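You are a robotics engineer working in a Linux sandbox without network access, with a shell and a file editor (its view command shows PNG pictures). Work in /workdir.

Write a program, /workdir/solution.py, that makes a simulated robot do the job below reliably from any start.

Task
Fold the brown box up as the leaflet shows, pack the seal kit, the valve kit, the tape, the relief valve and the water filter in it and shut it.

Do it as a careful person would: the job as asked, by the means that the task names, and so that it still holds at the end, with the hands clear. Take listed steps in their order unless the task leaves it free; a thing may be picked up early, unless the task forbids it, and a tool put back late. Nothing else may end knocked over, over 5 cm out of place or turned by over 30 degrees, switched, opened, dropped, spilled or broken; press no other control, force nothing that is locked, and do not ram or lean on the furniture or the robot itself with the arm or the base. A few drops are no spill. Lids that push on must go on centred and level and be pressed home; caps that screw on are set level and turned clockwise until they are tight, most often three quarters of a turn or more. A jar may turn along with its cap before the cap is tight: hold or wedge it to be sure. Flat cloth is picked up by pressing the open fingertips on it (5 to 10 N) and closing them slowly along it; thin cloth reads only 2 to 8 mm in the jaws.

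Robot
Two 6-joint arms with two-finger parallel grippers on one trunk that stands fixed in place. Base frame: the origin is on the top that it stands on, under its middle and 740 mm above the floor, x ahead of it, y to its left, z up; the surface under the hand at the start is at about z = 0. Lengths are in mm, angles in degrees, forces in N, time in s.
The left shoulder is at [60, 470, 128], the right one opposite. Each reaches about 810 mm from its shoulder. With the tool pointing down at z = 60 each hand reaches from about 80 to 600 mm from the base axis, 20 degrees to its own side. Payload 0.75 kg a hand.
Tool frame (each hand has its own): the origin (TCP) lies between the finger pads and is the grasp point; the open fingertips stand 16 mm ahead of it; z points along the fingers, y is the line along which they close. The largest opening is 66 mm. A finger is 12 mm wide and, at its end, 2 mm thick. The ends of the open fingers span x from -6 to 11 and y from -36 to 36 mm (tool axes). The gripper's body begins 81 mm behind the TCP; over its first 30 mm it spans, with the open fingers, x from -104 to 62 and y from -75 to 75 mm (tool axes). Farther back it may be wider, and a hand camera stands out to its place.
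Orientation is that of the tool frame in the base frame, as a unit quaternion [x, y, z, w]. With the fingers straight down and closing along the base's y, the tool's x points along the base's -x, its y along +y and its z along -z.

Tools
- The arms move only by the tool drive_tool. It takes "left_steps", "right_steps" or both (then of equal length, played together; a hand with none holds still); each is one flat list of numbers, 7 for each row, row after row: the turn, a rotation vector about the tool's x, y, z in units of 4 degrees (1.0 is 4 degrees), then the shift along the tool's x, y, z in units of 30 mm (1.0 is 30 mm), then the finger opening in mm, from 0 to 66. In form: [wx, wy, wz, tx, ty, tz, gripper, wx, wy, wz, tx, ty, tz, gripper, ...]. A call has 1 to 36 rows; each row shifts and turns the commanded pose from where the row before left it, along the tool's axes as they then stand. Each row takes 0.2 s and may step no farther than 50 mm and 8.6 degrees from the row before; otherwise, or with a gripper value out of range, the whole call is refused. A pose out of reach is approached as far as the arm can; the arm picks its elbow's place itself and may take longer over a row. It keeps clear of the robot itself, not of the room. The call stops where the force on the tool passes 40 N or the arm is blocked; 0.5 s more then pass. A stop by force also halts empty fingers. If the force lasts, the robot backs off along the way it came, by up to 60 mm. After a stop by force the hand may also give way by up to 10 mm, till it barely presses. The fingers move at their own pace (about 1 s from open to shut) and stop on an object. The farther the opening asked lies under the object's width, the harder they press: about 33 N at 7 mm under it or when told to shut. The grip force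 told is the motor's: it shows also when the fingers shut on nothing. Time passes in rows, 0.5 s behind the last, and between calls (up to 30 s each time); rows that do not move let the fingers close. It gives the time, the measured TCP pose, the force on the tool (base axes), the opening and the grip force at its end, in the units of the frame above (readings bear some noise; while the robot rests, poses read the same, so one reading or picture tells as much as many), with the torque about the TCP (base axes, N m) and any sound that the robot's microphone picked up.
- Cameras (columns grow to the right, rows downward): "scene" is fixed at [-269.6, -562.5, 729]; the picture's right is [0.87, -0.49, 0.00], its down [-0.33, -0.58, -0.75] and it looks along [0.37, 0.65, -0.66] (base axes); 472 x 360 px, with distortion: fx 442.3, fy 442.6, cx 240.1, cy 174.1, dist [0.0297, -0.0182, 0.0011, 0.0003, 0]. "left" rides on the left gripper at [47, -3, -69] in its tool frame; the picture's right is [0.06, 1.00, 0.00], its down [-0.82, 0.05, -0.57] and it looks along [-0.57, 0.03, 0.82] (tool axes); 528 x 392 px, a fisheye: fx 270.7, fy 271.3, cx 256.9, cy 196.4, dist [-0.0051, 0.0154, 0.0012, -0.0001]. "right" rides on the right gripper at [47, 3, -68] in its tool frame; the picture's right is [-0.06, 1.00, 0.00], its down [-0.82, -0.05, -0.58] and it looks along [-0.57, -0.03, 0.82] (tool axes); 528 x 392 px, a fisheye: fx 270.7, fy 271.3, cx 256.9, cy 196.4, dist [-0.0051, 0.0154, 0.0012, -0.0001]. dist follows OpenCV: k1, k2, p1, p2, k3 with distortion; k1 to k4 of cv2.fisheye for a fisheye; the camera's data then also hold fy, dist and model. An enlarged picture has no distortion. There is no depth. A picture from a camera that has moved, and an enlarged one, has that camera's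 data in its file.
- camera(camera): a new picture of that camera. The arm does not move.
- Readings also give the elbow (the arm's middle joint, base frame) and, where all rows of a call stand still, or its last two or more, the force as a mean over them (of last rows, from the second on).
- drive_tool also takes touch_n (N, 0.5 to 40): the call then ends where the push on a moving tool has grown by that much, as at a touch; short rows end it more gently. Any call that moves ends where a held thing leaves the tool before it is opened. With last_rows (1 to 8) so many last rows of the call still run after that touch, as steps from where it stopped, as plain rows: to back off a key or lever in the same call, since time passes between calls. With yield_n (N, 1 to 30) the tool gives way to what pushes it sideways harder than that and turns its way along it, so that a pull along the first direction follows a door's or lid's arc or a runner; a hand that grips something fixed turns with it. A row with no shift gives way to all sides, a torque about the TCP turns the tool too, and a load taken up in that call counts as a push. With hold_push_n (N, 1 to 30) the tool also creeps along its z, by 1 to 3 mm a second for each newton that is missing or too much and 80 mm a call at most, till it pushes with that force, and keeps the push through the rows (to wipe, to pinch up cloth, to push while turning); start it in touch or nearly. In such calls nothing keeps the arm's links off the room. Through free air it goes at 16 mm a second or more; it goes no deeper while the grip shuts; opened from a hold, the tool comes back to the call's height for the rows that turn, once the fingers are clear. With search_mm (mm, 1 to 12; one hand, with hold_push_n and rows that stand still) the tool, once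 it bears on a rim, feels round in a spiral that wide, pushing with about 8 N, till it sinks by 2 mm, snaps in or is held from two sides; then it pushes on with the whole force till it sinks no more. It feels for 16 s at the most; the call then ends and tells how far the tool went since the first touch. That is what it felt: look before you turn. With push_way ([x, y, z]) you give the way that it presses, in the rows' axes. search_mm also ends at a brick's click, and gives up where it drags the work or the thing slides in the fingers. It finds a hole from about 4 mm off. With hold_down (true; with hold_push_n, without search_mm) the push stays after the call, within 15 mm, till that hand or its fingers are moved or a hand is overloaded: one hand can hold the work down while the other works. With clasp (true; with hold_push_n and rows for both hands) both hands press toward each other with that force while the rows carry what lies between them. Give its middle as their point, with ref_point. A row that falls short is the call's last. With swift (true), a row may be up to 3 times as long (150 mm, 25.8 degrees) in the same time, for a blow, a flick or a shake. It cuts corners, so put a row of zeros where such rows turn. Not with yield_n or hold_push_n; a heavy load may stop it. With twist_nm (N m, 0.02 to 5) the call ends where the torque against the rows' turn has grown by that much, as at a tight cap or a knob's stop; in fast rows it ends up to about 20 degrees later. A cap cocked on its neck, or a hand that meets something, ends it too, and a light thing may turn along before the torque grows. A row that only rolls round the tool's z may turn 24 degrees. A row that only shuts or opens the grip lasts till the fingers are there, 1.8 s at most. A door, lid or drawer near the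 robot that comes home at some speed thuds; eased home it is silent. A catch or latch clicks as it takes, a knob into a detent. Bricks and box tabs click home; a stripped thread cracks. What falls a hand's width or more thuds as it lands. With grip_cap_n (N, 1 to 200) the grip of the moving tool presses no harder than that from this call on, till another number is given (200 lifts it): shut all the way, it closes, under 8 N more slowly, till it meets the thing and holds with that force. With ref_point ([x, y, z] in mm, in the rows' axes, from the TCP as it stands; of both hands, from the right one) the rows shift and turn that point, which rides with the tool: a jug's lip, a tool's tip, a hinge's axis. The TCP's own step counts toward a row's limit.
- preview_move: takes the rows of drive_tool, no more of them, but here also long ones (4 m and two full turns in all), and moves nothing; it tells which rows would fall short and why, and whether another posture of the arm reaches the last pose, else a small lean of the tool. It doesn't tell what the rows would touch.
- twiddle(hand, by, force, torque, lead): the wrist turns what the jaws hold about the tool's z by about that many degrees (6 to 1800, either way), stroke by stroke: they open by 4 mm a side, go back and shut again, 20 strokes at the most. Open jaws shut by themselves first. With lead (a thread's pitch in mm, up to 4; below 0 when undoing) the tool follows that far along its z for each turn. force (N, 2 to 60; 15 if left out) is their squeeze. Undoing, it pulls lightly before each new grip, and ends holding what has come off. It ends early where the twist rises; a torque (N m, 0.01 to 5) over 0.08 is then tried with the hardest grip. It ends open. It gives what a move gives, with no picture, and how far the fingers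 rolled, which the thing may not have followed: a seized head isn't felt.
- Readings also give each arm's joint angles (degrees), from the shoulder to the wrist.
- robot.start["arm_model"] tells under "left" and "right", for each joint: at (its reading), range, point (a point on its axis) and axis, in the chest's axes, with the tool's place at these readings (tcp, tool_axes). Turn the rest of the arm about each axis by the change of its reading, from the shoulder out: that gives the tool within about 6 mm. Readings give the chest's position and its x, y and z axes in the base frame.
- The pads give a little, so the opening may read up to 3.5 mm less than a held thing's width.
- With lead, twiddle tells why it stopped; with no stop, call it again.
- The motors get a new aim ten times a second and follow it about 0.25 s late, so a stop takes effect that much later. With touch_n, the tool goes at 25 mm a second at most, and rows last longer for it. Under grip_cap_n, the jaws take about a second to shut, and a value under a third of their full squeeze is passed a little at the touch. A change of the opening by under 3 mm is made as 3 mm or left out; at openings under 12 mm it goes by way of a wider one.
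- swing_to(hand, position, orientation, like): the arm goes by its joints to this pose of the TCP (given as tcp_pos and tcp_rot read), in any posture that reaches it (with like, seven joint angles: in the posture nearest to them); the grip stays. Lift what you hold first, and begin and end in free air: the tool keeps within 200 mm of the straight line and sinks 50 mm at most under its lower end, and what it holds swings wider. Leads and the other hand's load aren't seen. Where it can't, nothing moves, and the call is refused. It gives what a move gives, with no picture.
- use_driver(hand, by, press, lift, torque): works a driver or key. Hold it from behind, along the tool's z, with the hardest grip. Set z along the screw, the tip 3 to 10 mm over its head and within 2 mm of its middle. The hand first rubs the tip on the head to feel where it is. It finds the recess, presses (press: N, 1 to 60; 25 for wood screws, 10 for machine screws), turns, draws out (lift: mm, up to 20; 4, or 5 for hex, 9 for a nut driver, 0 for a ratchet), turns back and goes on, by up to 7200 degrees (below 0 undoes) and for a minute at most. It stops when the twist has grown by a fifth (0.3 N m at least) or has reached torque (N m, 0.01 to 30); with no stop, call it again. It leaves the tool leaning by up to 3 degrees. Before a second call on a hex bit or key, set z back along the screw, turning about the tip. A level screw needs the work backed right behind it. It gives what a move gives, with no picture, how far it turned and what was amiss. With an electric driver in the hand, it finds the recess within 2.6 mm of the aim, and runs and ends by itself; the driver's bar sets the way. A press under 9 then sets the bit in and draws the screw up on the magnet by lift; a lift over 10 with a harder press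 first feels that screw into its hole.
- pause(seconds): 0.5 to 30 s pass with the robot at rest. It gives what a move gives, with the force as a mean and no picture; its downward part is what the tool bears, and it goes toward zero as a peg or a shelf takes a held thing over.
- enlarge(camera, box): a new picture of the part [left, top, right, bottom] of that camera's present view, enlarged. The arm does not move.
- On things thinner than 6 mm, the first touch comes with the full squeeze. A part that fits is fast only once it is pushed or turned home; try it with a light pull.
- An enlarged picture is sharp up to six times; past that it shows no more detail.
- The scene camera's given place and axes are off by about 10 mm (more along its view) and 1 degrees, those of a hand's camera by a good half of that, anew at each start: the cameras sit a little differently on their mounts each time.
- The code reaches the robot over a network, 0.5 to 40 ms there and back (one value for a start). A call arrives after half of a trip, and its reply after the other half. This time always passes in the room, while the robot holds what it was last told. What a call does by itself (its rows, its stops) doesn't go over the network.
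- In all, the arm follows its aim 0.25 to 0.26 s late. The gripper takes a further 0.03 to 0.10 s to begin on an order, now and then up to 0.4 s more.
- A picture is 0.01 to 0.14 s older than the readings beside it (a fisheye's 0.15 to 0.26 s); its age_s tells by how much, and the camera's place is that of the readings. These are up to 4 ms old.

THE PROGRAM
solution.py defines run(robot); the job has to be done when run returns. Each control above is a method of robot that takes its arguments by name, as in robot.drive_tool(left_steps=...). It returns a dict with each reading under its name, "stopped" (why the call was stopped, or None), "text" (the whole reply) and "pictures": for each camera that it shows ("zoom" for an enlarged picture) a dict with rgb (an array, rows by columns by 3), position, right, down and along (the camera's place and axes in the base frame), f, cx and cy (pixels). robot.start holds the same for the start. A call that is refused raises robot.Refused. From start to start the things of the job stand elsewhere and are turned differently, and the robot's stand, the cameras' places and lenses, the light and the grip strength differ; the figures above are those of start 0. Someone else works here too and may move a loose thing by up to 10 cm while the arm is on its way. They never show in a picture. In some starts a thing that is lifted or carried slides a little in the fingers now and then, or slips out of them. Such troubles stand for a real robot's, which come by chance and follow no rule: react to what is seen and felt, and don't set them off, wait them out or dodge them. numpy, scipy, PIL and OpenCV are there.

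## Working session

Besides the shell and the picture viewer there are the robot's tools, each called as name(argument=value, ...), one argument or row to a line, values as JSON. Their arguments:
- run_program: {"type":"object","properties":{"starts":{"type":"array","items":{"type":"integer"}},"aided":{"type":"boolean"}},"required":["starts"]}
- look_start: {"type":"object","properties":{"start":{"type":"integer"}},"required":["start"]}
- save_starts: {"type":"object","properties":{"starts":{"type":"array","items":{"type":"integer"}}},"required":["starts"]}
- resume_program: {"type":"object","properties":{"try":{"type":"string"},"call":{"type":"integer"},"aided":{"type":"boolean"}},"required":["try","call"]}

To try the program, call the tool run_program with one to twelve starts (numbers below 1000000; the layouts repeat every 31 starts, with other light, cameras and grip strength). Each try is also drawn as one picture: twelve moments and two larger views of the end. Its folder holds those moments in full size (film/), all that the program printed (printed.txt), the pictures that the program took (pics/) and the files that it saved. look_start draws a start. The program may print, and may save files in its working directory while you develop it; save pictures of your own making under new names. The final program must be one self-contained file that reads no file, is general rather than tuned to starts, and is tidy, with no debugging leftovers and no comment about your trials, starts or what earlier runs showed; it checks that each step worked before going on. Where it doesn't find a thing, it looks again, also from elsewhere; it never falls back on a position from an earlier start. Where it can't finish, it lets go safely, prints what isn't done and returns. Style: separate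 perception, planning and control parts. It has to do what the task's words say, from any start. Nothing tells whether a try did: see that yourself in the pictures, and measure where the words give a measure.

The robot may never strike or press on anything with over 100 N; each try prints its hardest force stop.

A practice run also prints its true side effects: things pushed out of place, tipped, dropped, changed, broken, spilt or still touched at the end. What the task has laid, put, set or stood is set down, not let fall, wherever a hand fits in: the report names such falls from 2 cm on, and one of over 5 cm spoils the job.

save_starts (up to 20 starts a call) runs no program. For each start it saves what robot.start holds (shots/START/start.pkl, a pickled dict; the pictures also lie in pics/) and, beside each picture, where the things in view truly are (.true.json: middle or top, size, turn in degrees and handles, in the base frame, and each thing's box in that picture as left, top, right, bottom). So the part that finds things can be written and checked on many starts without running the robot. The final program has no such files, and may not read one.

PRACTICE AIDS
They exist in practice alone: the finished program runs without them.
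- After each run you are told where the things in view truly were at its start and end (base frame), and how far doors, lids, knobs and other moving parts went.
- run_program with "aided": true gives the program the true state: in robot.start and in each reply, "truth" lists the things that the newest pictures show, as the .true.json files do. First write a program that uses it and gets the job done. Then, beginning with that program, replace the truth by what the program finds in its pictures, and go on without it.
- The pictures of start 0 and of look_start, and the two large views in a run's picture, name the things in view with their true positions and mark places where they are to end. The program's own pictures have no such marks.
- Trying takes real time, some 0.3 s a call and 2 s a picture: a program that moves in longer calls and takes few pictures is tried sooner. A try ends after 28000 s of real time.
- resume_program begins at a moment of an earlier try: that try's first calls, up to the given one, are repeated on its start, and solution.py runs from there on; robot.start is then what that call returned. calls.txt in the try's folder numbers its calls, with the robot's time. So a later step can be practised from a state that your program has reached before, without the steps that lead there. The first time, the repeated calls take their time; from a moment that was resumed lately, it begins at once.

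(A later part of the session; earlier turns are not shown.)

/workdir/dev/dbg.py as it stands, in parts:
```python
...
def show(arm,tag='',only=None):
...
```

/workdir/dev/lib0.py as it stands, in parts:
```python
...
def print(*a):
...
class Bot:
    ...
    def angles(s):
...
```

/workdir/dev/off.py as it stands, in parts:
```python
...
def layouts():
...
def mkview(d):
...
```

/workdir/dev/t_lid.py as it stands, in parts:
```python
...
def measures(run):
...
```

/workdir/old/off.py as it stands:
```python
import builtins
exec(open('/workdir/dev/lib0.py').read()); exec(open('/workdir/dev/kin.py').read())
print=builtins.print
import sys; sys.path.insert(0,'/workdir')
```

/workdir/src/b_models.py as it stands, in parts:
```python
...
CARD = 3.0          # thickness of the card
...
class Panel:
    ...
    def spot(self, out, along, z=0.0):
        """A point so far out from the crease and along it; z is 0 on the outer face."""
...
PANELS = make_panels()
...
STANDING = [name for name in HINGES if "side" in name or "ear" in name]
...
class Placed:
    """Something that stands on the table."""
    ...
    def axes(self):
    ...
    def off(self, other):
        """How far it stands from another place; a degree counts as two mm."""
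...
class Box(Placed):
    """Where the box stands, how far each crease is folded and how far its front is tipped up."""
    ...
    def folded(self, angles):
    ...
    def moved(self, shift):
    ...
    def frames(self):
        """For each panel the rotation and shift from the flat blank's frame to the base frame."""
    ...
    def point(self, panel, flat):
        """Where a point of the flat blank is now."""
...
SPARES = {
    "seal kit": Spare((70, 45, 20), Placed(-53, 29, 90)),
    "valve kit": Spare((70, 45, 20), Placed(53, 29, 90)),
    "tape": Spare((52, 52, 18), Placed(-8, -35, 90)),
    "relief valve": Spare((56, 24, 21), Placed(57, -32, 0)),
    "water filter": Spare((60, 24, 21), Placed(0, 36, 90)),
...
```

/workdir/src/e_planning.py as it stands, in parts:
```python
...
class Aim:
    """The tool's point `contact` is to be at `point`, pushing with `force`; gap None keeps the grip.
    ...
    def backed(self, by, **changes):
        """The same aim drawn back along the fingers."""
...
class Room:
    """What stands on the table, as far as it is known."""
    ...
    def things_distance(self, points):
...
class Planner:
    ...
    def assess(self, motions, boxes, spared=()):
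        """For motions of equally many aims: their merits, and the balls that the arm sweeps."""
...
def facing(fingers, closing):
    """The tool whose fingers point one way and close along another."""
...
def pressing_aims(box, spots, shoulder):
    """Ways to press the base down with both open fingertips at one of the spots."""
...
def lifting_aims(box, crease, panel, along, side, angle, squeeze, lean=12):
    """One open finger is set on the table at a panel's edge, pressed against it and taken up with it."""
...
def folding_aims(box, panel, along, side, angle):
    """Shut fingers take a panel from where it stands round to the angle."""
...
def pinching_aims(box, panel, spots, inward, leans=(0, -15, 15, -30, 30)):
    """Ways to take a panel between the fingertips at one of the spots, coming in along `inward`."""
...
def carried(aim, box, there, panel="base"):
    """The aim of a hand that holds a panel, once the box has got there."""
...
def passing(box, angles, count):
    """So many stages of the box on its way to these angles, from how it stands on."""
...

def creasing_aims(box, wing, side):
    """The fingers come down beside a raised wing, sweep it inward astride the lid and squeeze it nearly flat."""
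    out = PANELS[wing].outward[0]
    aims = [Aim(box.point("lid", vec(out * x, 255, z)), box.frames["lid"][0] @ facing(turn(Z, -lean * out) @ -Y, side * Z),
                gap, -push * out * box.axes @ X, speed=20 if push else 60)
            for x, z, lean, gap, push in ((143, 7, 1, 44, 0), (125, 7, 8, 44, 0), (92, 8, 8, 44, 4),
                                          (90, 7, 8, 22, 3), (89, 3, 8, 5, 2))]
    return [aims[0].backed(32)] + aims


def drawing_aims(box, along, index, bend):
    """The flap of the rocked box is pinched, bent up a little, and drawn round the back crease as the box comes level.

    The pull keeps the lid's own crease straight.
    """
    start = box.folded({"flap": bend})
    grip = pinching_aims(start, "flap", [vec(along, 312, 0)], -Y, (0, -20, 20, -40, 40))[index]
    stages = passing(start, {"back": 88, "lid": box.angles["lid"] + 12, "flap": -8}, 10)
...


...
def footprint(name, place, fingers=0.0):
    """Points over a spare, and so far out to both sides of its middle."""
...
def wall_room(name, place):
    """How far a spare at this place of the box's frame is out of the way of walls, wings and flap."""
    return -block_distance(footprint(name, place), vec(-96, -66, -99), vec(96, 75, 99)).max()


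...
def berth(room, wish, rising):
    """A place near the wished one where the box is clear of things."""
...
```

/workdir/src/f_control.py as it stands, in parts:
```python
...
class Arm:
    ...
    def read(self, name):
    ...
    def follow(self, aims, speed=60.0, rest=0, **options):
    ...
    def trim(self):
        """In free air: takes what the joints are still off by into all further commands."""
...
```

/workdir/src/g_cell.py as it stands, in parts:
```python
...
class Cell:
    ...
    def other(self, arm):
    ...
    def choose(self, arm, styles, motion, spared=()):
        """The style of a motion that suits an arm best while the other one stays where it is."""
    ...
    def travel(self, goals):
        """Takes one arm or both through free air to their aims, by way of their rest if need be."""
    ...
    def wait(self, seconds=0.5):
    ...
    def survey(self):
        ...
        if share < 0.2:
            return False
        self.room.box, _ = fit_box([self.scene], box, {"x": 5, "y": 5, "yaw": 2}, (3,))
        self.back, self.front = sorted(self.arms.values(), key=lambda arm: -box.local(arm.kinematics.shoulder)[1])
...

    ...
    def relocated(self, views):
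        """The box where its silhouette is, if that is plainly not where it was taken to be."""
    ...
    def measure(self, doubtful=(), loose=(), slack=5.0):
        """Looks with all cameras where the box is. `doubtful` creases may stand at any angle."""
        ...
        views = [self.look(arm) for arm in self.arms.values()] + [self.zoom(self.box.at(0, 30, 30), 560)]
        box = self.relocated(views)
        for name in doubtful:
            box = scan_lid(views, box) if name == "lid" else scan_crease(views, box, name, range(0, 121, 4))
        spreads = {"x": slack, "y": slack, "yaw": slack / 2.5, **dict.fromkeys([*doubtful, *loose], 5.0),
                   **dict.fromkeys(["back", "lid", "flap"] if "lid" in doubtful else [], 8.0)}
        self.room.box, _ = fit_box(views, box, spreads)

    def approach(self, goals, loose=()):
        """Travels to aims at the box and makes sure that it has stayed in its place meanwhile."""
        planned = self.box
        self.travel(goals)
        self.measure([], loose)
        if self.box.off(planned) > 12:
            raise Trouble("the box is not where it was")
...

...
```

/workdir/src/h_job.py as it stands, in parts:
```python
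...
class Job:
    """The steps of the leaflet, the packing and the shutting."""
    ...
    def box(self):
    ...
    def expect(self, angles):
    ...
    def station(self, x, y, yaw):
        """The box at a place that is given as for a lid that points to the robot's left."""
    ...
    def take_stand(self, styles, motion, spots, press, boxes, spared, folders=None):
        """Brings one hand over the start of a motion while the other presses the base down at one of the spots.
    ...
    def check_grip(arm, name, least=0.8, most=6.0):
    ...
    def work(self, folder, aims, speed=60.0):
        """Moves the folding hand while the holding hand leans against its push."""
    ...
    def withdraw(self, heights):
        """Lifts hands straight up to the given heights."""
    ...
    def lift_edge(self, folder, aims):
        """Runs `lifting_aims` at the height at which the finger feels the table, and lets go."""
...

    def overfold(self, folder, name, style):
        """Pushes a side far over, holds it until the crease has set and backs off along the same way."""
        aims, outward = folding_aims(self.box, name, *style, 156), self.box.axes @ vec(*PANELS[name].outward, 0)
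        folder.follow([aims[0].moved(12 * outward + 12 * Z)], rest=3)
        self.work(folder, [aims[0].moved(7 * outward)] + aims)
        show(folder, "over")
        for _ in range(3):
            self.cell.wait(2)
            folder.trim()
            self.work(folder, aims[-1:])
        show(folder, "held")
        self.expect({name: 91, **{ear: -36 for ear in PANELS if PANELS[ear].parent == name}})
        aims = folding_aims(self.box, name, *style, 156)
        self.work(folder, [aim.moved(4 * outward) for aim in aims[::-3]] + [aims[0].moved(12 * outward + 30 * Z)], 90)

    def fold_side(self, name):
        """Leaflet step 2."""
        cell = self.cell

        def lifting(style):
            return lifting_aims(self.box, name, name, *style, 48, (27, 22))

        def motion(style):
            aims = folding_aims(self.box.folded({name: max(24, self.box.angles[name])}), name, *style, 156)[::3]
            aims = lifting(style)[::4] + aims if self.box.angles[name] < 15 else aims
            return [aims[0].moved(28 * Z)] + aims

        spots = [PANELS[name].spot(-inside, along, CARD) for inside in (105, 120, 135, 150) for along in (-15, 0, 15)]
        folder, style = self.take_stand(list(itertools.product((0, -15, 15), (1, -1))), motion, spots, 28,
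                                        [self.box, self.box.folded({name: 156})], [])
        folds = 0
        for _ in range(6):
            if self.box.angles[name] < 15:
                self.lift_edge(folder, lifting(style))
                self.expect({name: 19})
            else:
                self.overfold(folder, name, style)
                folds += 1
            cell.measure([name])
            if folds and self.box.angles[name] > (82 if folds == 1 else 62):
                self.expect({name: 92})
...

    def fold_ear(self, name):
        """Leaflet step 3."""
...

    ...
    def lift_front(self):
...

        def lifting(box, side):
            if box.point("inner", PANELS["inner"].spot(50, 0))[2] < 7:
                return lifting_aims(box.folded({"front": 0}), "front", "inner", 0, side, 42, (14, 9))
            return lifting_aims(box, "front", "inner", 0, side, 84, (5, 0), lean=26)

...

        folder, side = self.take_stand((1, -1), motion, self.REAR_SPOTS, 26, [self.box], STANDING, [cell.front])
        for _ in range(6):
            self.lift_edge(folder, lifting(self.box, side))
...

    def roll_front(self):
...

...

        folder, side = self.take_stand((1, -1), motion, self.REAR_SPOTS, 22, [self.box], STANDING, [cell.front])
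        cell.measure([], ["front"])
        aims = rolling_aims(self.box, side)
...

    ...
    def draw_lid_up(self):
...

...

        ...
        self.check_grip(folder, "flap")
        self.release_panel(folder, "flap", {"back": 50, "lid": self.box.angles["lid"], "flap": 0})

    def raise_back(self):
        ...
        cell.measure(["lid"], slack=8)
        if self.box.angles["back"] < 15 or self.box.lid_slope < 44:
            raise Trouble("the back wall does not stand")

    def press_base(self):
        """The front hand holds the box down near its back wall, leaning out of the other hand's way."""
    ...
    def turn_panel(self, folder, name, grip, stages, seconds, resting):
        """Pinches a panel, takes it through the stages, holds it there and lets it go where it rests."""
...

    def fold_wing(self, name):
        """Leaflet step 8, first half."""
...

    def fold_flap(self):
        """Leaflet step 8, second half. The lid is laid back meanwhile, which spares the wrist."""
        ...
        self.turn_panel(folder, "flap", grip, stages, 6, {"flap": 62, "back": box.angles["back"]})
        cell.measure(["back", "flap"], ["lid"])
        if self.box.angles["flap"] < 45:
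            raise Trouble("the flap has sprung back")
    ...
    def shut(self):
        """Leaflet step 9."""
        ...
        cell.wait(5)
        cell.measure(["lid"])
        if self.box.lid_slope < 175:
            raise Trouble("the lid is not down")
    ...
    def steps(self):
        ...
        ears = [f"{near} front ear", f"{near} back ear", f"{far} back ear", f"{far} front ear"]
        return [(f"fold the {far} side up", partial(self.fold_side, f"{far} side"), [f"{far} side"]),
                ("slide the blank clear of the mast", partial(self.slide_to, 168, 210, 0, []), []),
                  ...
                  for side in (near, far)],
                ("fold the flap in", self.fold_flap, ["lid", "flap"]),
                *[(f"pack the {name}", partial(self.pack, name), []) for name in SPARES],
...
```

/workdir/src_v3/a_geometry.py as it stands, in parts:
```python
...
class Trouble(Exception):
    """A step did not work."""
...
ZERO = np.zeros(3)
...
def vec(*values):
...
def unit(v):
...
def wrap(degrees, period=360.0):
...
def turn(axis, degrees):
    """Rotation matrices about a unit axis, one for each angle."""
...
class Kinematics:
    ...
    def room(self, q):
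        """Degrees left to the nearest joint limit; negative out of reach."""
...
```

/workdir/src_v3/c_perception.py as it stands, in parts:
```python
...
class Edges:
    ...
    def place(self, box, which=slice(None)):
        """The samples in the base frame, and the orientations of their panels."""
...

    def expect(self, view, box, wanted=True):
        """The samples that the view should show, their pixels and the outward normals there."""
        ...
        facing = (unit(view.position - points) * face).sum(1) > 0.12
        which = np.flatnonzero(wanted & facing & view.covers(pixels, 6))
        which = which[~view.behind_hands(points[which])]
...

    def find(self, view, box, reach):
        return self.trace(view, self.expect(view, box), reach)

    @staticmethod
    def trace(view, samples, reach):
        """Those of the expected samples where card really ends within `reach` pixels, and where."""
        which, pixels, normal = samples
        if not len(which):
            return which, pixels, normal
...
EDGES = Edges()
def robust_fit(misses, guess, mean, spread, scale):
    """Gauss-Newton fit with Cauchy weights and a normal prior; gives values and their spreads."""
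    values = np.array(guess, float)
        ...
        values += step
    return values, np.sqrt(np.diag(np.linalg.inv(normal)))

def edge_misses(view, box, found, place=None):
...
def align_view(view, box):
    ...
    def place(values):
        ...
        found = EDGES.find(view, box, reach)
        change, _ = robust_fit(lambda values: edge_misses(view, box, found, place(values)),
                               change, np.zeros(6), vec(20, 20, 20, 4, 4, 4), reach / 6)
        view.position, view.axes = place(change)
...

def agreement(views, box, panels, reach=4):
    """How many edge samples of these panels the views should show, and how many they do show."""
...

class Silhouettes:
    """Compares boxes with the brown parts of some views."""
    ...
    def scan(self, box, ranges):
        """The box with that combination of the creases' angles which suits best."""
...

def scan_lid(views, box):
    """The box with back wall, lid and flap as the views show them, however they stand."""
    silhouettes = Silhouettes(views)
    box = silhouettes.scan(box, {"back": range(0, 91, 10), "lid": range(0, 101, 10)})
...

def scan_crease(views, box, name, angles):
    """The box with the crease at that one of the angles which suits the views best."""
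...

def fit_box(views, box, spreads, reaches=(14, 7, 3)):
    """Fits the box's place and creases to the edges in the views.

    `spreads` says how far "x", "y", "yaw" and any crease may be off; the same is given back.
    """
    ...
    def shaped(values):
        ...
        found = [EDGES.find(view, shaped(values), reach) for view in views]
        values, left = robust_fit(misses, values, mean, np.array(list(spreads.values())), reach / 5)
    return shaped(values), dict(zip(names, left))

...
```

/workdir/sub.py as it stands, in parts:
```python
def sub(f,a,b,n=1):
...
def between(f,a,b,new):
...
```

View /workdir/view/a.png

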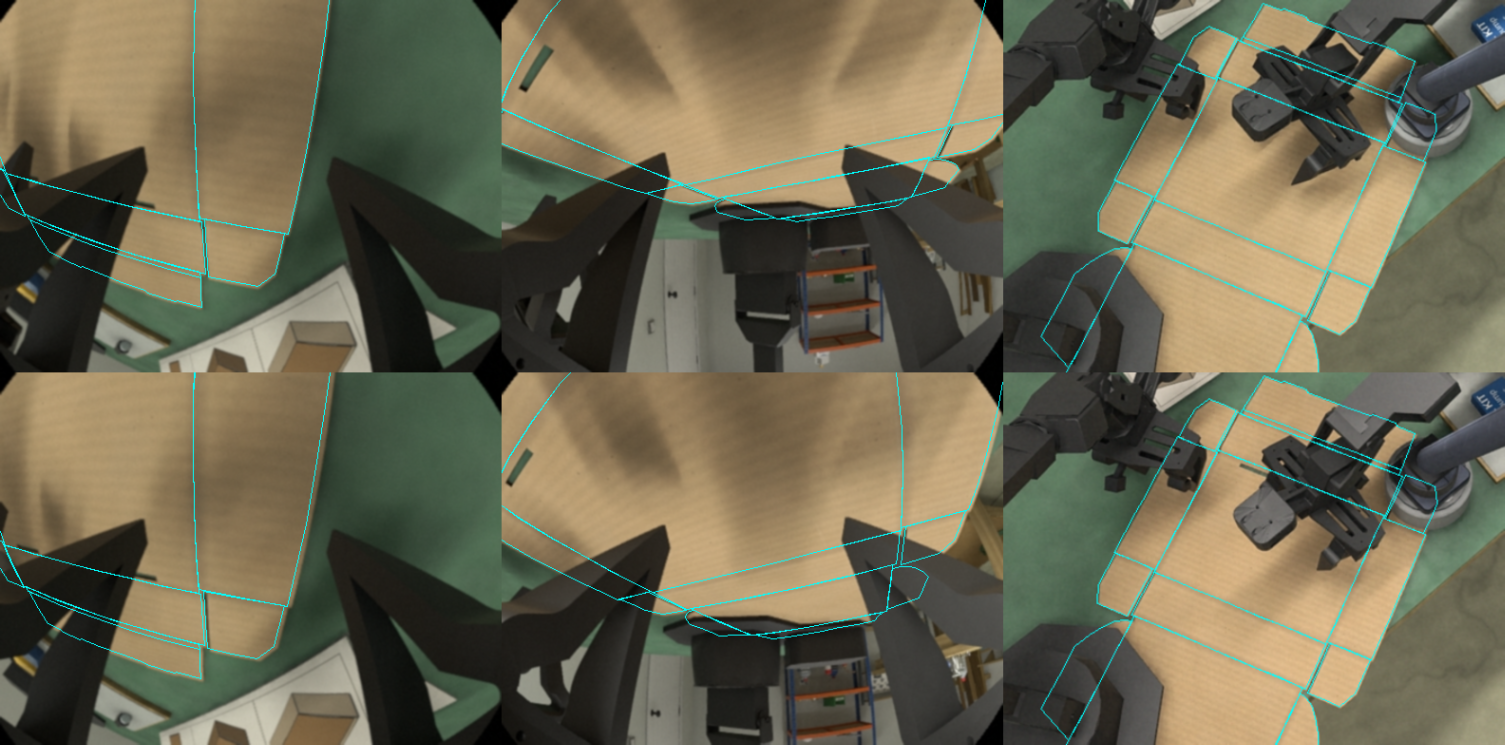

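```bash
cd /workdir && cat > dev/t_scan.py <<'EOF'
exec(open('/workdir/dev/t_lid.py').read())
import re
from multiprocessing import Pool
SH_={'rs':'right side','ls':'left side','lw':'left wing','rw':'right wing','front':'front'}
def one(run):
    txt=open(f'/workdir/runs/{run}/out.txt').read(); want={}
    for m in re.finditer(r'meas #(\d+).*? (rs|ls|lw|rw|front) (-?\d+)/(-?\d+)',txt): want[int(m[1])]=(SH_[m[2]],int(m[3]),int(m[4]))
    out=[]
    for cl,vs,b,ta,T in measures(run):
        if cl not in want: continue
        n,old,tr=want[cl]
        if n not in ta: continue
        if sum(o[2]==n for o in out)>=6: continue
        views=[mkview(d) for d in vs]
        sp={'x':5,'y':5,'yaw':2,**({'back':5,'lid':5} if 'wing' in n else {})}
        b1,_=fit_box(views,b,sp)
        e=scan_crease(views,b1,n,range(0,121,4)); s=Silhouettes(views).scan(b1,{n:range(0,121,4)})
        f=lambda x: round(fit_box(views,x,{**sp,n:5})[0].angles[n])
        out.append((run,cl,n,round(b.angles[n]),tr,old,f(e),f(s)))
    return out
runs=[r for r in sorted(os.listdir('/workdir/runs')) if r[:3] in('059','061')]
with Pool(2) as p: R=sum(p.map(one,runs,1),[])
print(len(R))
for k in ('side','front','wing'):
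    A=np.array([r[4:] for r in R if k in r[2]]); print(k,len(A),'bad>8 old/edge/sil',(np.abs(A[:,1:]-A[:,:1])>8).sum(0))
for r in R:
    if max(abs(r[6]-r[4]),abs(r[7]-r[4]))>8: print(r)
EOF
time python3 dev/t_scan.py
```

```text
158
side 86 bad>8 old/edge/sil [7 7 4]
front 56 bad>8 old/edge/sil [2 3 1]
wing 16 bad>8 old/edge/sil [6 5 1]
('059_start100', 253, 'front', 40, 36, 45, 45, 45)
('059_start100', 282, 'front', 45, 36, 44, 51, 42)
('059_start105', 59, 'right side', 19, 24, 12, 12, 12)
('059_start105', 67, 'right side', 19, 30, 19, 19, 19)
('059_start105', 111, 'left side', 19, 2, -4, 2, 15)
('059_start49', 544, 'left wing', 93, 96, 111, 108, 98)
('061_start100', 119, 'right side', 19, 0, -2, 68, 55)
('061_start100', 127, 'right side', 19, 1, -1, 35, 0)
('061_start100', 135, 'right side', 19, 0, 0, 34, 0)
('061_start105', 72, 'right side', 19, 0, 18, 17, 0)
('061_start105', 93, 'right side', 19, 1, 17, 17, 1)
('061_start105', 382, 'front', 90, 90, 118, 113, 92)
('061_start245', 452, 'left wing', 96, 103, 49, 68, 96)
('061_start245', 487, 'left wing', 52, 103, 55, 52, 84)
('061_start245', 510, 'left wing', 55, 86, 60, 64, 81)
('061_start245', 537, 'left wing', 96, 104, 58, 60, 98)
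real	0m33.451s
user	1m3.299s
sys	0m1.594s
```

```bash
cd /workdir && cat dry.py dryall.sh ch.sh sub.py; grep -n "wing" src/b_models.py; grep -h -E "^meas.*back [0-9]+/[0-9]+ lid" runs/059_start{49,62,100,143,109}/out.txt | cut -d']' -f2 | tr '\n' ';' | cut -c1-1500
```

```text
import sys,os
exec(open('/workdir/dev/off.py').read())
exec(compile(open('/workdir/solution.py').read(),'/workdir/solution.py','exec'))
_d='/tmp/dry'+os.environ.get('D',''); os.makedirs(_d,exist_ok=True); os.chdir(_d)
class R:
    class Refused(Exception): pass
    def __init__(s,st):
        s.start=st; s.r=dict(st); s.K={h:Kinematics(st['arm_model'][h],vec(*st['chest position'])) for h in('left','right')}; s.c={}
    def put(s,h,p,Rm,q=None):
        K=s.K[h]; s.c[h]=p,Rm; q=K.inverse(p,Rm,np.array(q or s.r[h+'_joint angles'])[K.REAL_JOINTS]*K.signs); q=q+Arm.SAG*(K.weight_levers(q)@Arm.WEIGHTS); p,Rm=K.forward(q)
        s.r[h+'_tcp_pos']=list(p); s.r[h+'_tcp_rot']=list(Rotation.from_matrix(Rm).as_quat()); s.r[h+'_joint angles']=list(np.insert(q*K.signs,2,0))
    def out(s,t=0): s.r['time']+=t+.5; return dict(s.r,text='click click',stopped=None)
    def drive_tool(s,**k):
        n=0
        for h in('left','right'):
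            for i,w in enumerate(np.reshape(k.get(h+'_steps',[]),(-1,7))):
                assert np.linalg.norm(w[:3])*4<8.6 and np.linalg.norm(w[3:6])*30<50
                p,Rm=s.c[h]; s.put(h,p+Rm@w[3:6]*30,Rm@from_rotvec(w[:3]*4)); s.r[h+'_finger_gap']=max(w[6],MING[0]); n=i+1
        return s.out(n*.2)
    def swing_to(s,hand,position,orientation,like=None):
        s.put(hand,np.array(position),Rotation.from_quat(orientation).as_matrix(),like); return s.out(1)
    def pause(s,**k): return s.out()
    def camera(s,camera): return {'pictures':s.start['pictures']}
    def enlarge(s,**k): return {'pictures':{'zoom':s.start['pictures']['scene']}}
def _ready(c):
    c.room.box=box=true_box(); aided_room(c); c.back,c.front=sorted(c.arms.values(),key=lambda arm:-box.local(arm.kinematics.shoulder)[1])
    c.room.doubt=25
    for a in c.arms.values(): a.swing(Planner(a,c.room).raised(a.q,30))
    c.rest(); n=len(c.view_blank()); c.rest(); c.room.doubt=0
    if n<10: note('EXC views',n)
Cell.get_ready=_ready
def _find(c,name,*a):
    t=T[name]; return a[1] if a and c.room.holds(a[1]) else Placed(*t['centre'][:2],t['yaw']+(0 if 'kit' in name else 90))
Cell.find_spare=Cell.spot_spare=_find
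if not os.path.exists('/tmp/layouts.pkl'): pickle.dump({k:{n:l[0][1] for n,l in v.items()} for k,v in layouts().items()},open('/tmp/layouts.pkl','wb'))
LAY=pickle.load(open('/tmp/layouts.pkl','rb'))
for k,p in {2:(-190,-7,89),11:(-198,13,88),16:(-205,-22,95)}.items(): LAY[k]['box leaflet']=dict(name='box leaflet',centre=[*p[:2],130],yaw=p[2])
checkpoint=lambda c,n: note('CHECKPOINT',n,round(c.link.readings['time']))
DRY=True
MING=[5.5]; _pack=Job.pack
def _dpack(s,n): MING[0]=SPARES[n].size[1]; _pack(s,n); MING[0]=5.5
Job.pack=_dpack
for n in sys.argv[1:]:
    st,tr=shot(n); st['truth']=list(LAY[int(n)%31].values()); T.clear(); open('out.txt','w'); run(R(st))
    print('==',n,''.join(l[:200] for l in open('out.txt') if ' #' not in l or os.environ.get('V'))[-int(os.environ.get('L',1500)):])
#!/bin/bash
# dry-runs the given layouts (default all) and prints, per layout, the best pair merits, berths and any exception
cd /workdir; all=(${@:-$(seq 0 30)}); h=$(( (${#all[@]}+1)/2 ))
(D=a L=99999 python3 dry.py ${all[@]:0:$h} > /tmp/a.txt & D=b L=99999 python3 dry.py ${all[@]:$h} > /tmp/b.txt; wait)
cat /tmp/a.txt /tmp/b.txt | awk '/^==/{printf "\n%s:",$2} /^pair|^slide|^merit/{if($2>-50&&$2<'${M:-11}')printf " %s@%s",$2,s} /^CHECK/{s=$2} /^berth/{if($NF<14)printf " b%s",$NF} /^EXC|^TROUBLE/{printf " %s",substr($0,1,90)}' | grep -v ':$'; echo
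#!/bin/bash
# dry-runs layout $1 and shows the choices made after checkpoint $2
cd /workdir; CH=${CH:-18} L=99000 python3 dry.py $1 | awk '/CHECKPOINT '$2' /{f=1} f' | cut -c1-150 | awk '/^why/{print p, $0; next} /^(\(|-?[0-9]$)/{p=$0; next} {print}'
def sub(f,a,b,n=1):
    f='/workdir/'+f; s=open(f).read(); assert a in s,(f,a); assert n==0 or s.count(a)==n,(f,a,s.count(a)); open(f,'w').write(s.replace(a,b))

def between(f,a,b,new):
    p='/workdir/'+f; s=open(p).read(); assert s.count(a)==1,(a,s.count(a)); i=s.index(a); j=s.index(b,i+1) if b else len(s); open(p,'w').write(s[:i]+new+s[j:])
84:    wing = [(102.3, 141.2), (111, 143), (119.3, 148.3), (128.3, 158), (137.8, 172.5), (146.6, 190),
89:        panels[f"{name} wing"] = Panel(
90:            "lid", (s * 102.3, 215), (s, 0), tuple((s * x, y) for x, y in wing))
 back 36/0 lid 6/6; back 38/37 lid 5/6; lw 56/96 back 35/35 lid 6/6; back 34/35 lid 7/5; lw 111/96 back 31/29 lid 5/5; rw 97/94 back 37/33 lid -6/2; back 34/31 lid -1/2; back 36/0 lid 7/6; back 40/38 lid 3/6; lw 97/96 back 41/38 lid 1/6; rw 93/94 back 46/38 lid -8/5; back 42/37 lid -1/6; back 37/0 lid 6/6; back 37/38 lid 6/6; lw 90/94 back 38/38 lid 4/5; rw 90/88 back 41/37 lid -0/4; back 39/34 lid -2/5; back 84/34 lid 48/28 flap 67/63; back 85/85 lid 50/28; back 35/85 lid 41/28 flap 108/64; back 34/42 lid 42/28; back 115/30 lid 65/21 flap 13/61; back 37/0 lid 6/6; back 37/37 lid 6/6; lw 90/92 back 37/35 lid 3/5; rw 80/78 back 35/33 lid 3/5; back 32/32 lid 5/6; back 74/32 lid 47/28 flap 42/64; back 75/86 lid 48/28; back 49/87 lid 110/45 flap 43/65; back 54/49 lid 110/45; back 38/38 lid 6/6; rw 94/95 back 36/36 lid 5/6; lw 94/93 back 39/36 lid -1/5; back 20/16 lid 2/6;
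```

```bash
cd /workdir && python3 - <<'EOF'
exec(open('/workdir/dev/off.py').read())
LAY=pickle.load(open('/tmp/layouts.pkl','rb'))
o=[]
for k,L in sorted(LAY.items()):
    b=L['brown box']
    if abs(wrap(b['yaw']))>90: continue
    if 'box leaflet' not in L: o.append(f"{k}:({b['centre'][0]:.0f},{b['centre'][1]:.0f},{b['yaw']:.0f}) ?"); continue
    l=L['box leaflet']; box=Box(*b['centre'][:2],b['yaw']); room=Room([vec(60,470,128),vec(60,-470,128)],box,Placed(*l['centre'][:2],l['yaw']))
    f=lambda bx: room.things_distance(EDGES.place(bx)[0]).min()
    o.append(f"{k}:({box.x:.0f},{box.y:.0f},{box.yaw:.0f}) {f(box):.0f}>{f(Box(90,186,0)):.0f}")
print('  '.join(o))
for n,s in SPARES.items(): p=footprint(n,s.berth); print(n,s.size,s.berth,p.min(0)[:2],p.max(0)[:2])
EOF
sed -n '/^class Box/,/^class [A-Z]/p' src/b_models.py | head -90
```

```text
0:(79,160,8) 48>49  1:(85,159,-8) 57>64  3:(88,169,15) 24>45  4:(56,180,6) 127>102  5:(84,171,-11) 52>61  6:(90,188,-7) 87>99  7:(32,149,0) 144>86  8:(60,146,-1) 105>76  9:(73,152,1) 79>68  10:(87,190,-3) 67>60  12:(67,179,26) 24>34  13:(50,166,8) 114>89  14:(74,165,14) 38>41  15:(80,159,1) 94>88  17:(73,154,4) 43>35  18:(60,172,-20) 49>46  19:(91,188,1) 43>42  20:(69,187,-9) 82>63  21:(84,182,-19) 34>50  22:(88,164,-9) 31>43  23:(38,156,-1) 106>60  24:(90,185,3) 54>59  25:(70,169,18) 30>36  26:(70,164,-9) 79>73  27:(74,145,0) 65>45  28:(43,183,-5) 74>35  29:(83,179,-2) 98>89  30:(91,166,-8) 61>63
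seal kit (70, 45, 20) Placed(x=-53, y=29, yaw=90) [-75.5  -6. ] [-30.5  64. ]
valve kit (70, 45, 20) Placed(x=53, y=29, yaw=90) [30.5 -6. ] [75.5 64. ]
tape (52, 52, 18) Placed(x=-8, y=-35, yaw=90) [-34. -61.] [18. -9.]
relief valve (56, 24, 21) Placed(x=57, y=-32, yaw=0) [ 29. -44.] [ 85. -20.]
water filter (60, 24, 21) Placed(x=0, y=36, yaw=90) [-12.   6.] [12. 66.]
class Box(Placed):
    """Where the box stands, how far each crease is folded and how far its front is tipped up."""
    angles: dict = field(default_factory=lambda: dict.fromkeys(HINGES, 0.0))
    tip: float = 0.0
    z: float = 0.0

    @property
    def lid_slope(self):
        """0 for a lid that lies open and flat, 180 for a shut one."""
        return self.angles["back"] + self.angles["lid"]

    def folded(self, angles):
        return replace(self, angles={**self.angles, **angles})

    def tipped(self, by, about):
        """The box rocked on the crease of the panel `about`."""
        crease = vec(*PANELS[about].hinge, CARD / 2)
        box = replace(self, tip=self.tip + by)
        return box.moved(self.point(about, crease) - box.point(about, crease))

    def moved(self, shift):
        return replace(self, x=self.x + shift[0], y=self.y + shift[1], z=self.z + shift[2])

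    @cached_property
    def frames(self):
        """For each panel the rotation and shift from the flat blank's frame to the base frame."""
        pivot, tipped = vec(*PANELS["back"].hinge, CARD / 2), self.axes @ turn(X, -self.tip)
        frames = {"base": (tipped, self.at(*pivot) + self.z * Z - tipped @ pivot)}
        for name in HINGES:
            panel = PANELS[name]
            rotation, shift = frames[panel.parent]
            own = rotation @ turn(panel.axis, self.angles[name])
            frames[name] = own, shift + (rotation - own) @ vec(*panel.hinge, CARD / 2)
        return frames

    def point(self, panel, flat):
        """Where a point of the flat blank is now."""
        rotation, shift = self.frames[panel]
        return flat @ rotation.T + shift

    def directions(self, panel):
        """Away from the panel's crease, and out of its inner face."""
        rotation = self.frames[panel][0]
        return rotation @ vec(*PANELS[panel].outward, 0), rotation[:, 2]

    def distance(self, points, panels=PANELS):
        """Distance of points from the card."""
        nearest = np.full(points.shape[:-1], 1e3)
        for name in panels:
            rotation, shift = self.frames[name]
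            corners = np.array(PANELS[name].outline)
            low, high = vec(*corners.min(0), 0), vec(*corners.max(0), CARD)
            nearest = np.minimum(nearest, block_distance((points - shift) @ rotation, low, high))
        return nearest


def block_distance(points, low, high):
    beyond = np.maximum(low - points, points - high)
    return np.sqrt((np.maximum(beyond, 0) ** 2).sum(-1)) + np.minimum(beyond.max(-1), 0)


@dataclass(frozen=True)
class Spare:
```

```bash
cd /workdir && cp -r src src_v4 && python3 - <<'EOF'
from sub import *
P='src/c_perception.py'; C='src/g_cell.py'; J='src/h_job.py'; E='src/e_planning.py'
between(P,'def agreement(','class Silhouettes','')
between(P,'def scan_crease(','def fit_box(','')
between(P,'\n\ndef scan_lid(','def fit_box(','''
    def scan_lid(self, box):
        """The box with back wall, lid and flap as the views show them, however they stand."""
        box = self.scan(box, {"back": range(0, 91, 10), "lid": range(0, 101, 10)})
        for step in (4, 4, 2):
            box = self.scan(box, {"flap": range(0, 121, 2 * step)})
            box = self.scan(box, {name: np.clip(box.angles[name] + step * np.arange(-3, 4), 0, most)
                                  for name, most in (("back", 92), ("lid", 110))})
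        return box


''')
sub(P,'''    def find(self, view, box, reach):
        return self.trace(view, self.expect(view, box), reach)

    @staticmethod
    def trace(view, samples, reach):
        """Those of the expected samples where card really ends within `reach` pixels, and where."""
        which, pixels, normal = samples
''','''    def find(self, view, box, reach):
        """Those of the expected samples where card really ends within `reach` pixels, and where."""
        which, pixels, normal = self.expect(view, box)
''')
sub(P,'def expect(self, view, box, wanted=True):','def expect(self, view, box):')
sub(P,'np.flatnonzero(wanted & facing &','np.flatnonzero(facing &')
between(C,'        box = self.relocated(views)\n        for name','    def approach','''        box = self.relocated(views)
        spreads = {"x": slack, "y": slack, "yaw": slack / 2.5, **dict.fromkeys(loose, 5.0)}
        if doubtful:
            silhouettes = Silhouettes(views)
            if "lid" in doubtful:
                box = silhouettes.scan_lid(box)
                spreads.update(dict.fromkeys(("back", "lid", "flap"), 8.0))
            for name in [name for name in doubtful if name not in spreads]:
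                box = silhouettes.scan(fit_box(views, box, spreads), {name: range(0, 121, 4)})
                spreads[name] = 5.0
        self.room.box = fit_box(views, box, spreads)

''')
sub(C,'self.room.box, _ = fit_box([self.scene]','self.room.box = fit_box([self.scene]')
sub(P,'''`spreads` says how far "x", "y", "yaw" and any crease may be off; the same is given back.''','''`spreads` says how far "x", "y", "yaw" and any crease may be off.''')
sub(P,'values, left = robust_fit(misses','values = robust_fit(misses')
sub(P,'return shaped(values), dict(zip(names, left))','return shaped(values)')
sub(P,'change, _ = robust_fit(lambda values: edge_misses(view, box, found, place(values)),\n                               change','change = robust_fit(lambda values: edge_misses(view, box, found, place(values)),\n                            change')
sub(P,'a normal prior; gives values and their spreads."""','a normal prior."""')
sub(P,'    return values, np.sqrt(np.diag(np.linalg.inv(normal)))','    return values')
EOF
grep -n "robust_fit\|fit_box\|EDGES.trace\|scan_crease" src/*.py dev/dbg.py; sed -n '/^class Placed/,/^@dataclass/p' src/b_models.py; grep -n -A8 "^SPARES" src/b_models.py; grep -n "^FRONT\|^STANDING\|^HINGES" src/b_models.py; sed -n 84,87p src/b_models.py
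```

```text
src/c_perception.py:311:def robust_fit(misses, guess, mean, spread, scale):
src/c_perception.py:344:        change = robust_fit(lambda values: edge_misses(view, box, found, place(values)),
src/c_perception.py:392:def fit_box(views, box, spreads, reaches=(14, 7, 3)):
src/c_perception.py:411:        values = robust_fit(misses, values, mean, np.array(list(spreads.values())), reach / 5)
src/c_perception.py:478:        values, _ = robust_fit(misses, values, mean, spread, scale)
src/g_cell.py:144:        self.room.box = fit_box([self.scene], box, {"x": 5, "y": 5, "yaw": 2}, (3,))
src/g_cell.py:236:                box = silhouettes.scan(fit_box(views, box, spreads), {name: range(0, 121, 4)})
src/g_cell.py:238:        self.room.box = fit_box(views, box, spreads)
class Placed:
    """Something that stands on the table."""
    x: float
    y: float
    yaw: float

    @property
    def axes(self):
        return turn(Z, self.yaw)

    def at(self, x, y, z):
        """A point of its own frame, in the base frame."""
        return vec(self.x, self.y, 0) + self.axes @ vec(x, y, z)

    def local(self, points):
        return (points - vec(self.x, self.y, 0)) @ self.axes

    def carrying(self, place):
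        """A place in its own frame, in the base frame."""
        return Placed(*self.at(place.x, place.y, 0)[:2], self.yaw + place.yaw)

    def within(self, place):
        return Placed(*self.local(place.at(0, 0, 0))[:2], place.yaw - self.yaw)

    def off(self, other):
        """How far it stands from another place; a degree counts as two mm."""
        return np.linalg.norm([self.x - other.x, self.y - other.y, 2 * wrap(self.yaw - other.yaw)])


@dataclass(frozen=True)
214:SPARES = {
215-    "seal kit": Spare((70, 45, 20), Placed(-53, 29, 90)),
216-    "valve kit": Spare((70, 45, 20), Placed(53, 29, 90)),
217-    "tape": Spare((52, 52, 18), Placed(-8, -35, 90)),
218-    "relief valve": Spare((56, 24, 21), Placed(57, -32, 0)),
219-    "water filter": Spare((60, 24, 21), Placed(0, 36, 90)),
220-}
221-LEAFLET = vec(210, 96, 262)     # half width, half depth and height of the leaflet on its stand
222-LEAFLET_TOP = 52.0              # how far behind the stand's middle its top edge leans
98:HINGES = [name for name in PANELS if name != "base"]
99:STANDING = [name for name in HINGES if "side" in name or "ear" in name]
100:FRONT = ["front", "rim", "inner"]
    wing = [(102.3, 141.2), (111, 143), (119.3, 148.3), (128.3, 158), (137.8, 172.5), (146.6, 190),
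            (146.6, 263.3), (102.3, 280.6)]
    for name, s in (("right", 1), ("left", -1)):
        panels[f"{name} side"] = Panel(
```

```bash
cd /workdir && python3 - <<'EOF'
from sub import *
P='src/c_perception.py'; C='src/g_cell.py'; J='src/h_job.py'; E='src/e_planning.py'; M='src/b_models.py'
sub(P,'values, _ = robust_fit(misses, values, mean, spread, scale)','values = robust_fit(misses, values, mean, spread, scale)')
sub(M,'Placed(-8, -35, 90)','Placed(-12, -35, 90)'); sub(M,'Placed(57, -32, 0)','Placed(51, -32, 0)')
sub(E,'vec(-96, -66, -99), vec(96, 75, 99)','vec(-89, -66, -99), vec(89, 75, 99)')
between(E,'def creasing_aims(','def drawing_aims','''def creasing_aims(box, wing, side, lean):
    """The fingers come down beside a raised wing, sweep it inward astride the lid and squeeze it flat."""
    out = PANELS[wing].outward[0]
    tool = box.frames["lid"][0] @ facing(turn(Z, -lean * out) @ -Y, side * Z)
    aims = [Aim(box.point("lid", vec(out * x, 255, z)), tool, gap, -push * out * box.axes @ X, speed=20 if push else 60)
            for x, z, gap, push in ((143, 7, 44, 0), (125, 7, 44, 0), (92, 8, 44, 4), (90, 7, 22, 3), (89, 3, 0, 2))]
    return [aims[0].backed(32)] + aims


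''')
between(J,'    def overfold(','    def fold_ear','''    def overfold(self, folder, name, style):
        """Pushes a side far over, holds it until the crease has set and backs off along the same way."""
        aims, outward = folding_aims(self.box, name, *style, 156), self.box.axes @ vec(*PANELS[name].outward, 0)
        folder.follow([aims[0].moved(12 * outward + 12 * Z)], rest=3)
        self.work(folder, [aims[0].moved(7 * outward)] + aims)
        show(folder, "over")
        unloaded = folder.bias
        for _ in range(3):
            self.cell.wait(2)
            folder.trim()
            self.work(folder, aims[-1:])
        show(folder, "held")
        self.expect({name: 91, **{ear: -36 for ear in PANELS if PANELS[ear].parent == name}})
        aims = folding_aims(self.box, name, *style, 156)
        self.work(folder, [aim.moved(4 * outward) for aim in aims[::-3]] + [aims[0].moved(12 * outward + 30 * Z)], 90)
        folder.bias = unloaded

    def draw_out(self):
        """The back hand presses its fingertips on the flat blank and draws it away from the mast."""
        cell, arm, box = self.cell, self.cell.back, self.box
        if box.x > 80:
            return
        goal = berth(cell.room, self.station(94, 186, 0), [f"{self.far} side"])
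        holds = pressing_aims(box, [vec(0, 0, CARD)], arm.kinematics.shoulder)
        hold = holds[cell.assess(arm, [[aim, carried(aim, box, goal)] for aim in holds])[0].argmax()]
        cell.approach({arm: hold.moved(20 * Z)})
        self.hold(arm, hold, 9)
        there = carried(hold, box, goal)
        arm.follow([replace(there, force=5 * unit(there.point - hold.point) - 9 * Z)], 30, rest=2)
        show(arm, "drawn")
        self.withdraw({arm: 90})
        cell.room.box = goal
        cell.measure(slack=12)
        if self.box.x < 76:
            raise Trouble("the blank has not come along")

    def fold_side(self, name):
        """Leaflet step 2."""
        cell = self.cell

        def lifting(style):
            return lifting_aims(self.box, name, name, *style, 48, (27, 22))

        def motion(style):
            aims = folding_aims(self.box.folded({name: max(24, self.box.angles[name])}), name, *style, 156)[::3]
            aims = lifting(style)[::4] + aims if self.box.angles[name] < 15 else aims
            return [aims[0].moved(28 * Z)] + aims

        spots = [PANELS[name].spot(-inside, along, CARD) for inside in (105, 120, 135, 150) for along in (-15, 0, 15)]
        folder, style = self.take_stand(list(itertools.product((0, -15, 15), (1, -1))), motion, spots, 28,
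                                        [self.box, self.box.folded({name: 156})], [])
        cell.measure()
        folds = 0
        for _ in range(6):
            if self.box.angles[name] < 15:
                self.lift_edge(folder, lifting(style))
                self.expect({name: 19})
            else:
                self.overfold(folder, name, style)
                folds += 1
            cell.measure([name])
            if folds and self.box.angles[name] > (82 if folds == 1 else 62):
                self.expect({name: 92})
                self.withdraw({cell.other(folder): 25, folder: 75})
                return
        raise Trouble(f"the {name} does not stand")

''')
sub(J,'0, side, 42, (14, 9))','0, side, 42, (18, 8))')
sub(J,'self.REAR_SPOTS, 26, [self.box], STANDING, [cell.front])\n','self.REAR_SPOTS, 22, [self.box], STANDING, [cell.front])\n')
sub(J,'{"back": 50, "lid": self.box.angles["lid"], "flap": 0}','{"back": 42, "lid": self.box.angles["lid"], "flap": 0}')
sub(J,'self.box.lid_slope < 44','self.box.lid_slope < 32')
between(J,'    def fold_wing(','    def fold_flap','''    def raise_wing(self, name):
        cell, folder, box = self.cell, self.cell.back, self.box
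        stages = passing(box, {name: 116}, 19)
        grips = [replace(grip, gap=50.0) for grip in
                 pinching_aims(box, name, [vec(PANELS[name].outward[0] * 134, 257, 0)], -Y, (0, -12, 12, -25, 25))]
        grip = grips[cell.choose(folder, range(len(grips)), lambda index: [grips[index].backed(40)] + [
            carried(grips[index], box, there, name) for there in stages[::3]])]
        cell.travel({folder: grip.backed(40)})
        folder.trim()
        self.turn_panel(folder, name, grip, stages, 4, {name: 65})

    def fold_wing(self, name):
        """Leaflet step 8, first half."""
        self.press_base()
        if self.box.angles[name] < 50:
            self.raise_wing(name)
        cell, folder = self.cell, self.cell.back
        aims = creasing_aims(self.box, name, *cell.choose(folder, list(itertools.product((1, -1), (8, 16, 24))),
                                                          lambda style: creasing_aims(self.box, name, *style)))
        cell.travel({folder: aims[0]})
        folder.trim()
        self.work(folder, aims[:4])
        show(folder, "swept")
        self.work(folder, aims[4:])
        cell.wait(6)
        show(folder, f"flat {folder.read('finger_gap')} {folder.read('finger_force')}")
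        self.check_grip(folder, name, 3.2, 9)
        folder.grip(22)
        self.work(folder, [aim.moved(ZERO) for aim in aims[3::-1]])
        show(folder, "out")
        self.expect({name: 101})
        cell.measure([name], ["back", "lid"])
        if self.box.angles[name] < 80:
            raise Trouble(f"the {name} has sprung back")

''')
sub(J,'''        cell.measure(["back", "flap"], ["lid"])
        if self.box.angles["flap"] < 45:''','''        cell.measure(["lid"])
        if self.box.angles["flap"] < 35:''')
sub(J,'''        return [(f"fold the {far} side up"''','''        return [("draw the blank out", self.draw_out, []),
                (f"fold the {far} side up"''')
sub(J,'self.fold_flap, ["lid", "flap"])','self.fold_flap, ["lid"])')
sub('dry.py','DRY=True\n','''DRY=True
_rb=Job.raise_back
def _drb(s): _rb(s); s.cell.room.box=s.box.folded({'back':float(os.environ.get('S',36))}).moved(s.box.axes@Y*8)
Job.raise_back=_drb
''')
EOF
./mk.sh; time M=9 ./dryall.sh 4 13 23 29 7 28 2 12
```

```text
4: -37.2@s11 -37.4@s11 -37.4@s11 -37.4@s11 -37.4@s11 EXC choose:1538 < _dch:2522 < raise_wing:2119 < fold_wing:2129 < attempt:2371 < go:2498 < 
13: b8 -46.5@s11 -46.7@s11 -46.7@s11 -46.7@s11 -46.7@s11 EXC choose:1538 < _dch:2522 < raise_wing:2119 < fold_wing:2129 < attempt:2371 < go:2498 < 
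23: 8.9@s4 b11 -11.9@s11 -12.0@s11 -12.0@s11 -12.0@s11 -12.0@s11 EXC choose:1538 < _dch:2522 < raise_wing:2119 < fold_wing:2129 < attempt:2371 < go:2498 < 
29: -8.7@s11 -8.7@s11 -8.7@s11 -8.7@s11 -8.7@s11 EXC choose:1538 < _dch:2522 < raise_wing:2119 < fold_wing:2129 < attempt:2371 < go:2498 < 
7: 8.8@s11 7.2@s14 4.4@s15 8.2@s17
28: -20.4@s13 -20.4@s13 -20.2@s13 -20.2@s13 -20.2@s13 EXC choose:1538 < _dch:2522 < fold_flap:2163 < attempt:2371 < go:2498 < exp:2525 < run:246
2: 8.8@s11 4.5@s14 6.8@s15 6.6@s17
12: 4.4@s0 b3 1.0@s11 -1.2@s11 -1.4@s11 -1.2@s11 -1.4@s11 EXC steps_along:1409 < follow:1424 < release_panel:2108 < turn_panel:2103 < raise_wing:212

real	1m16.213s
user	2m17.475s
sys	0m5.609s
```

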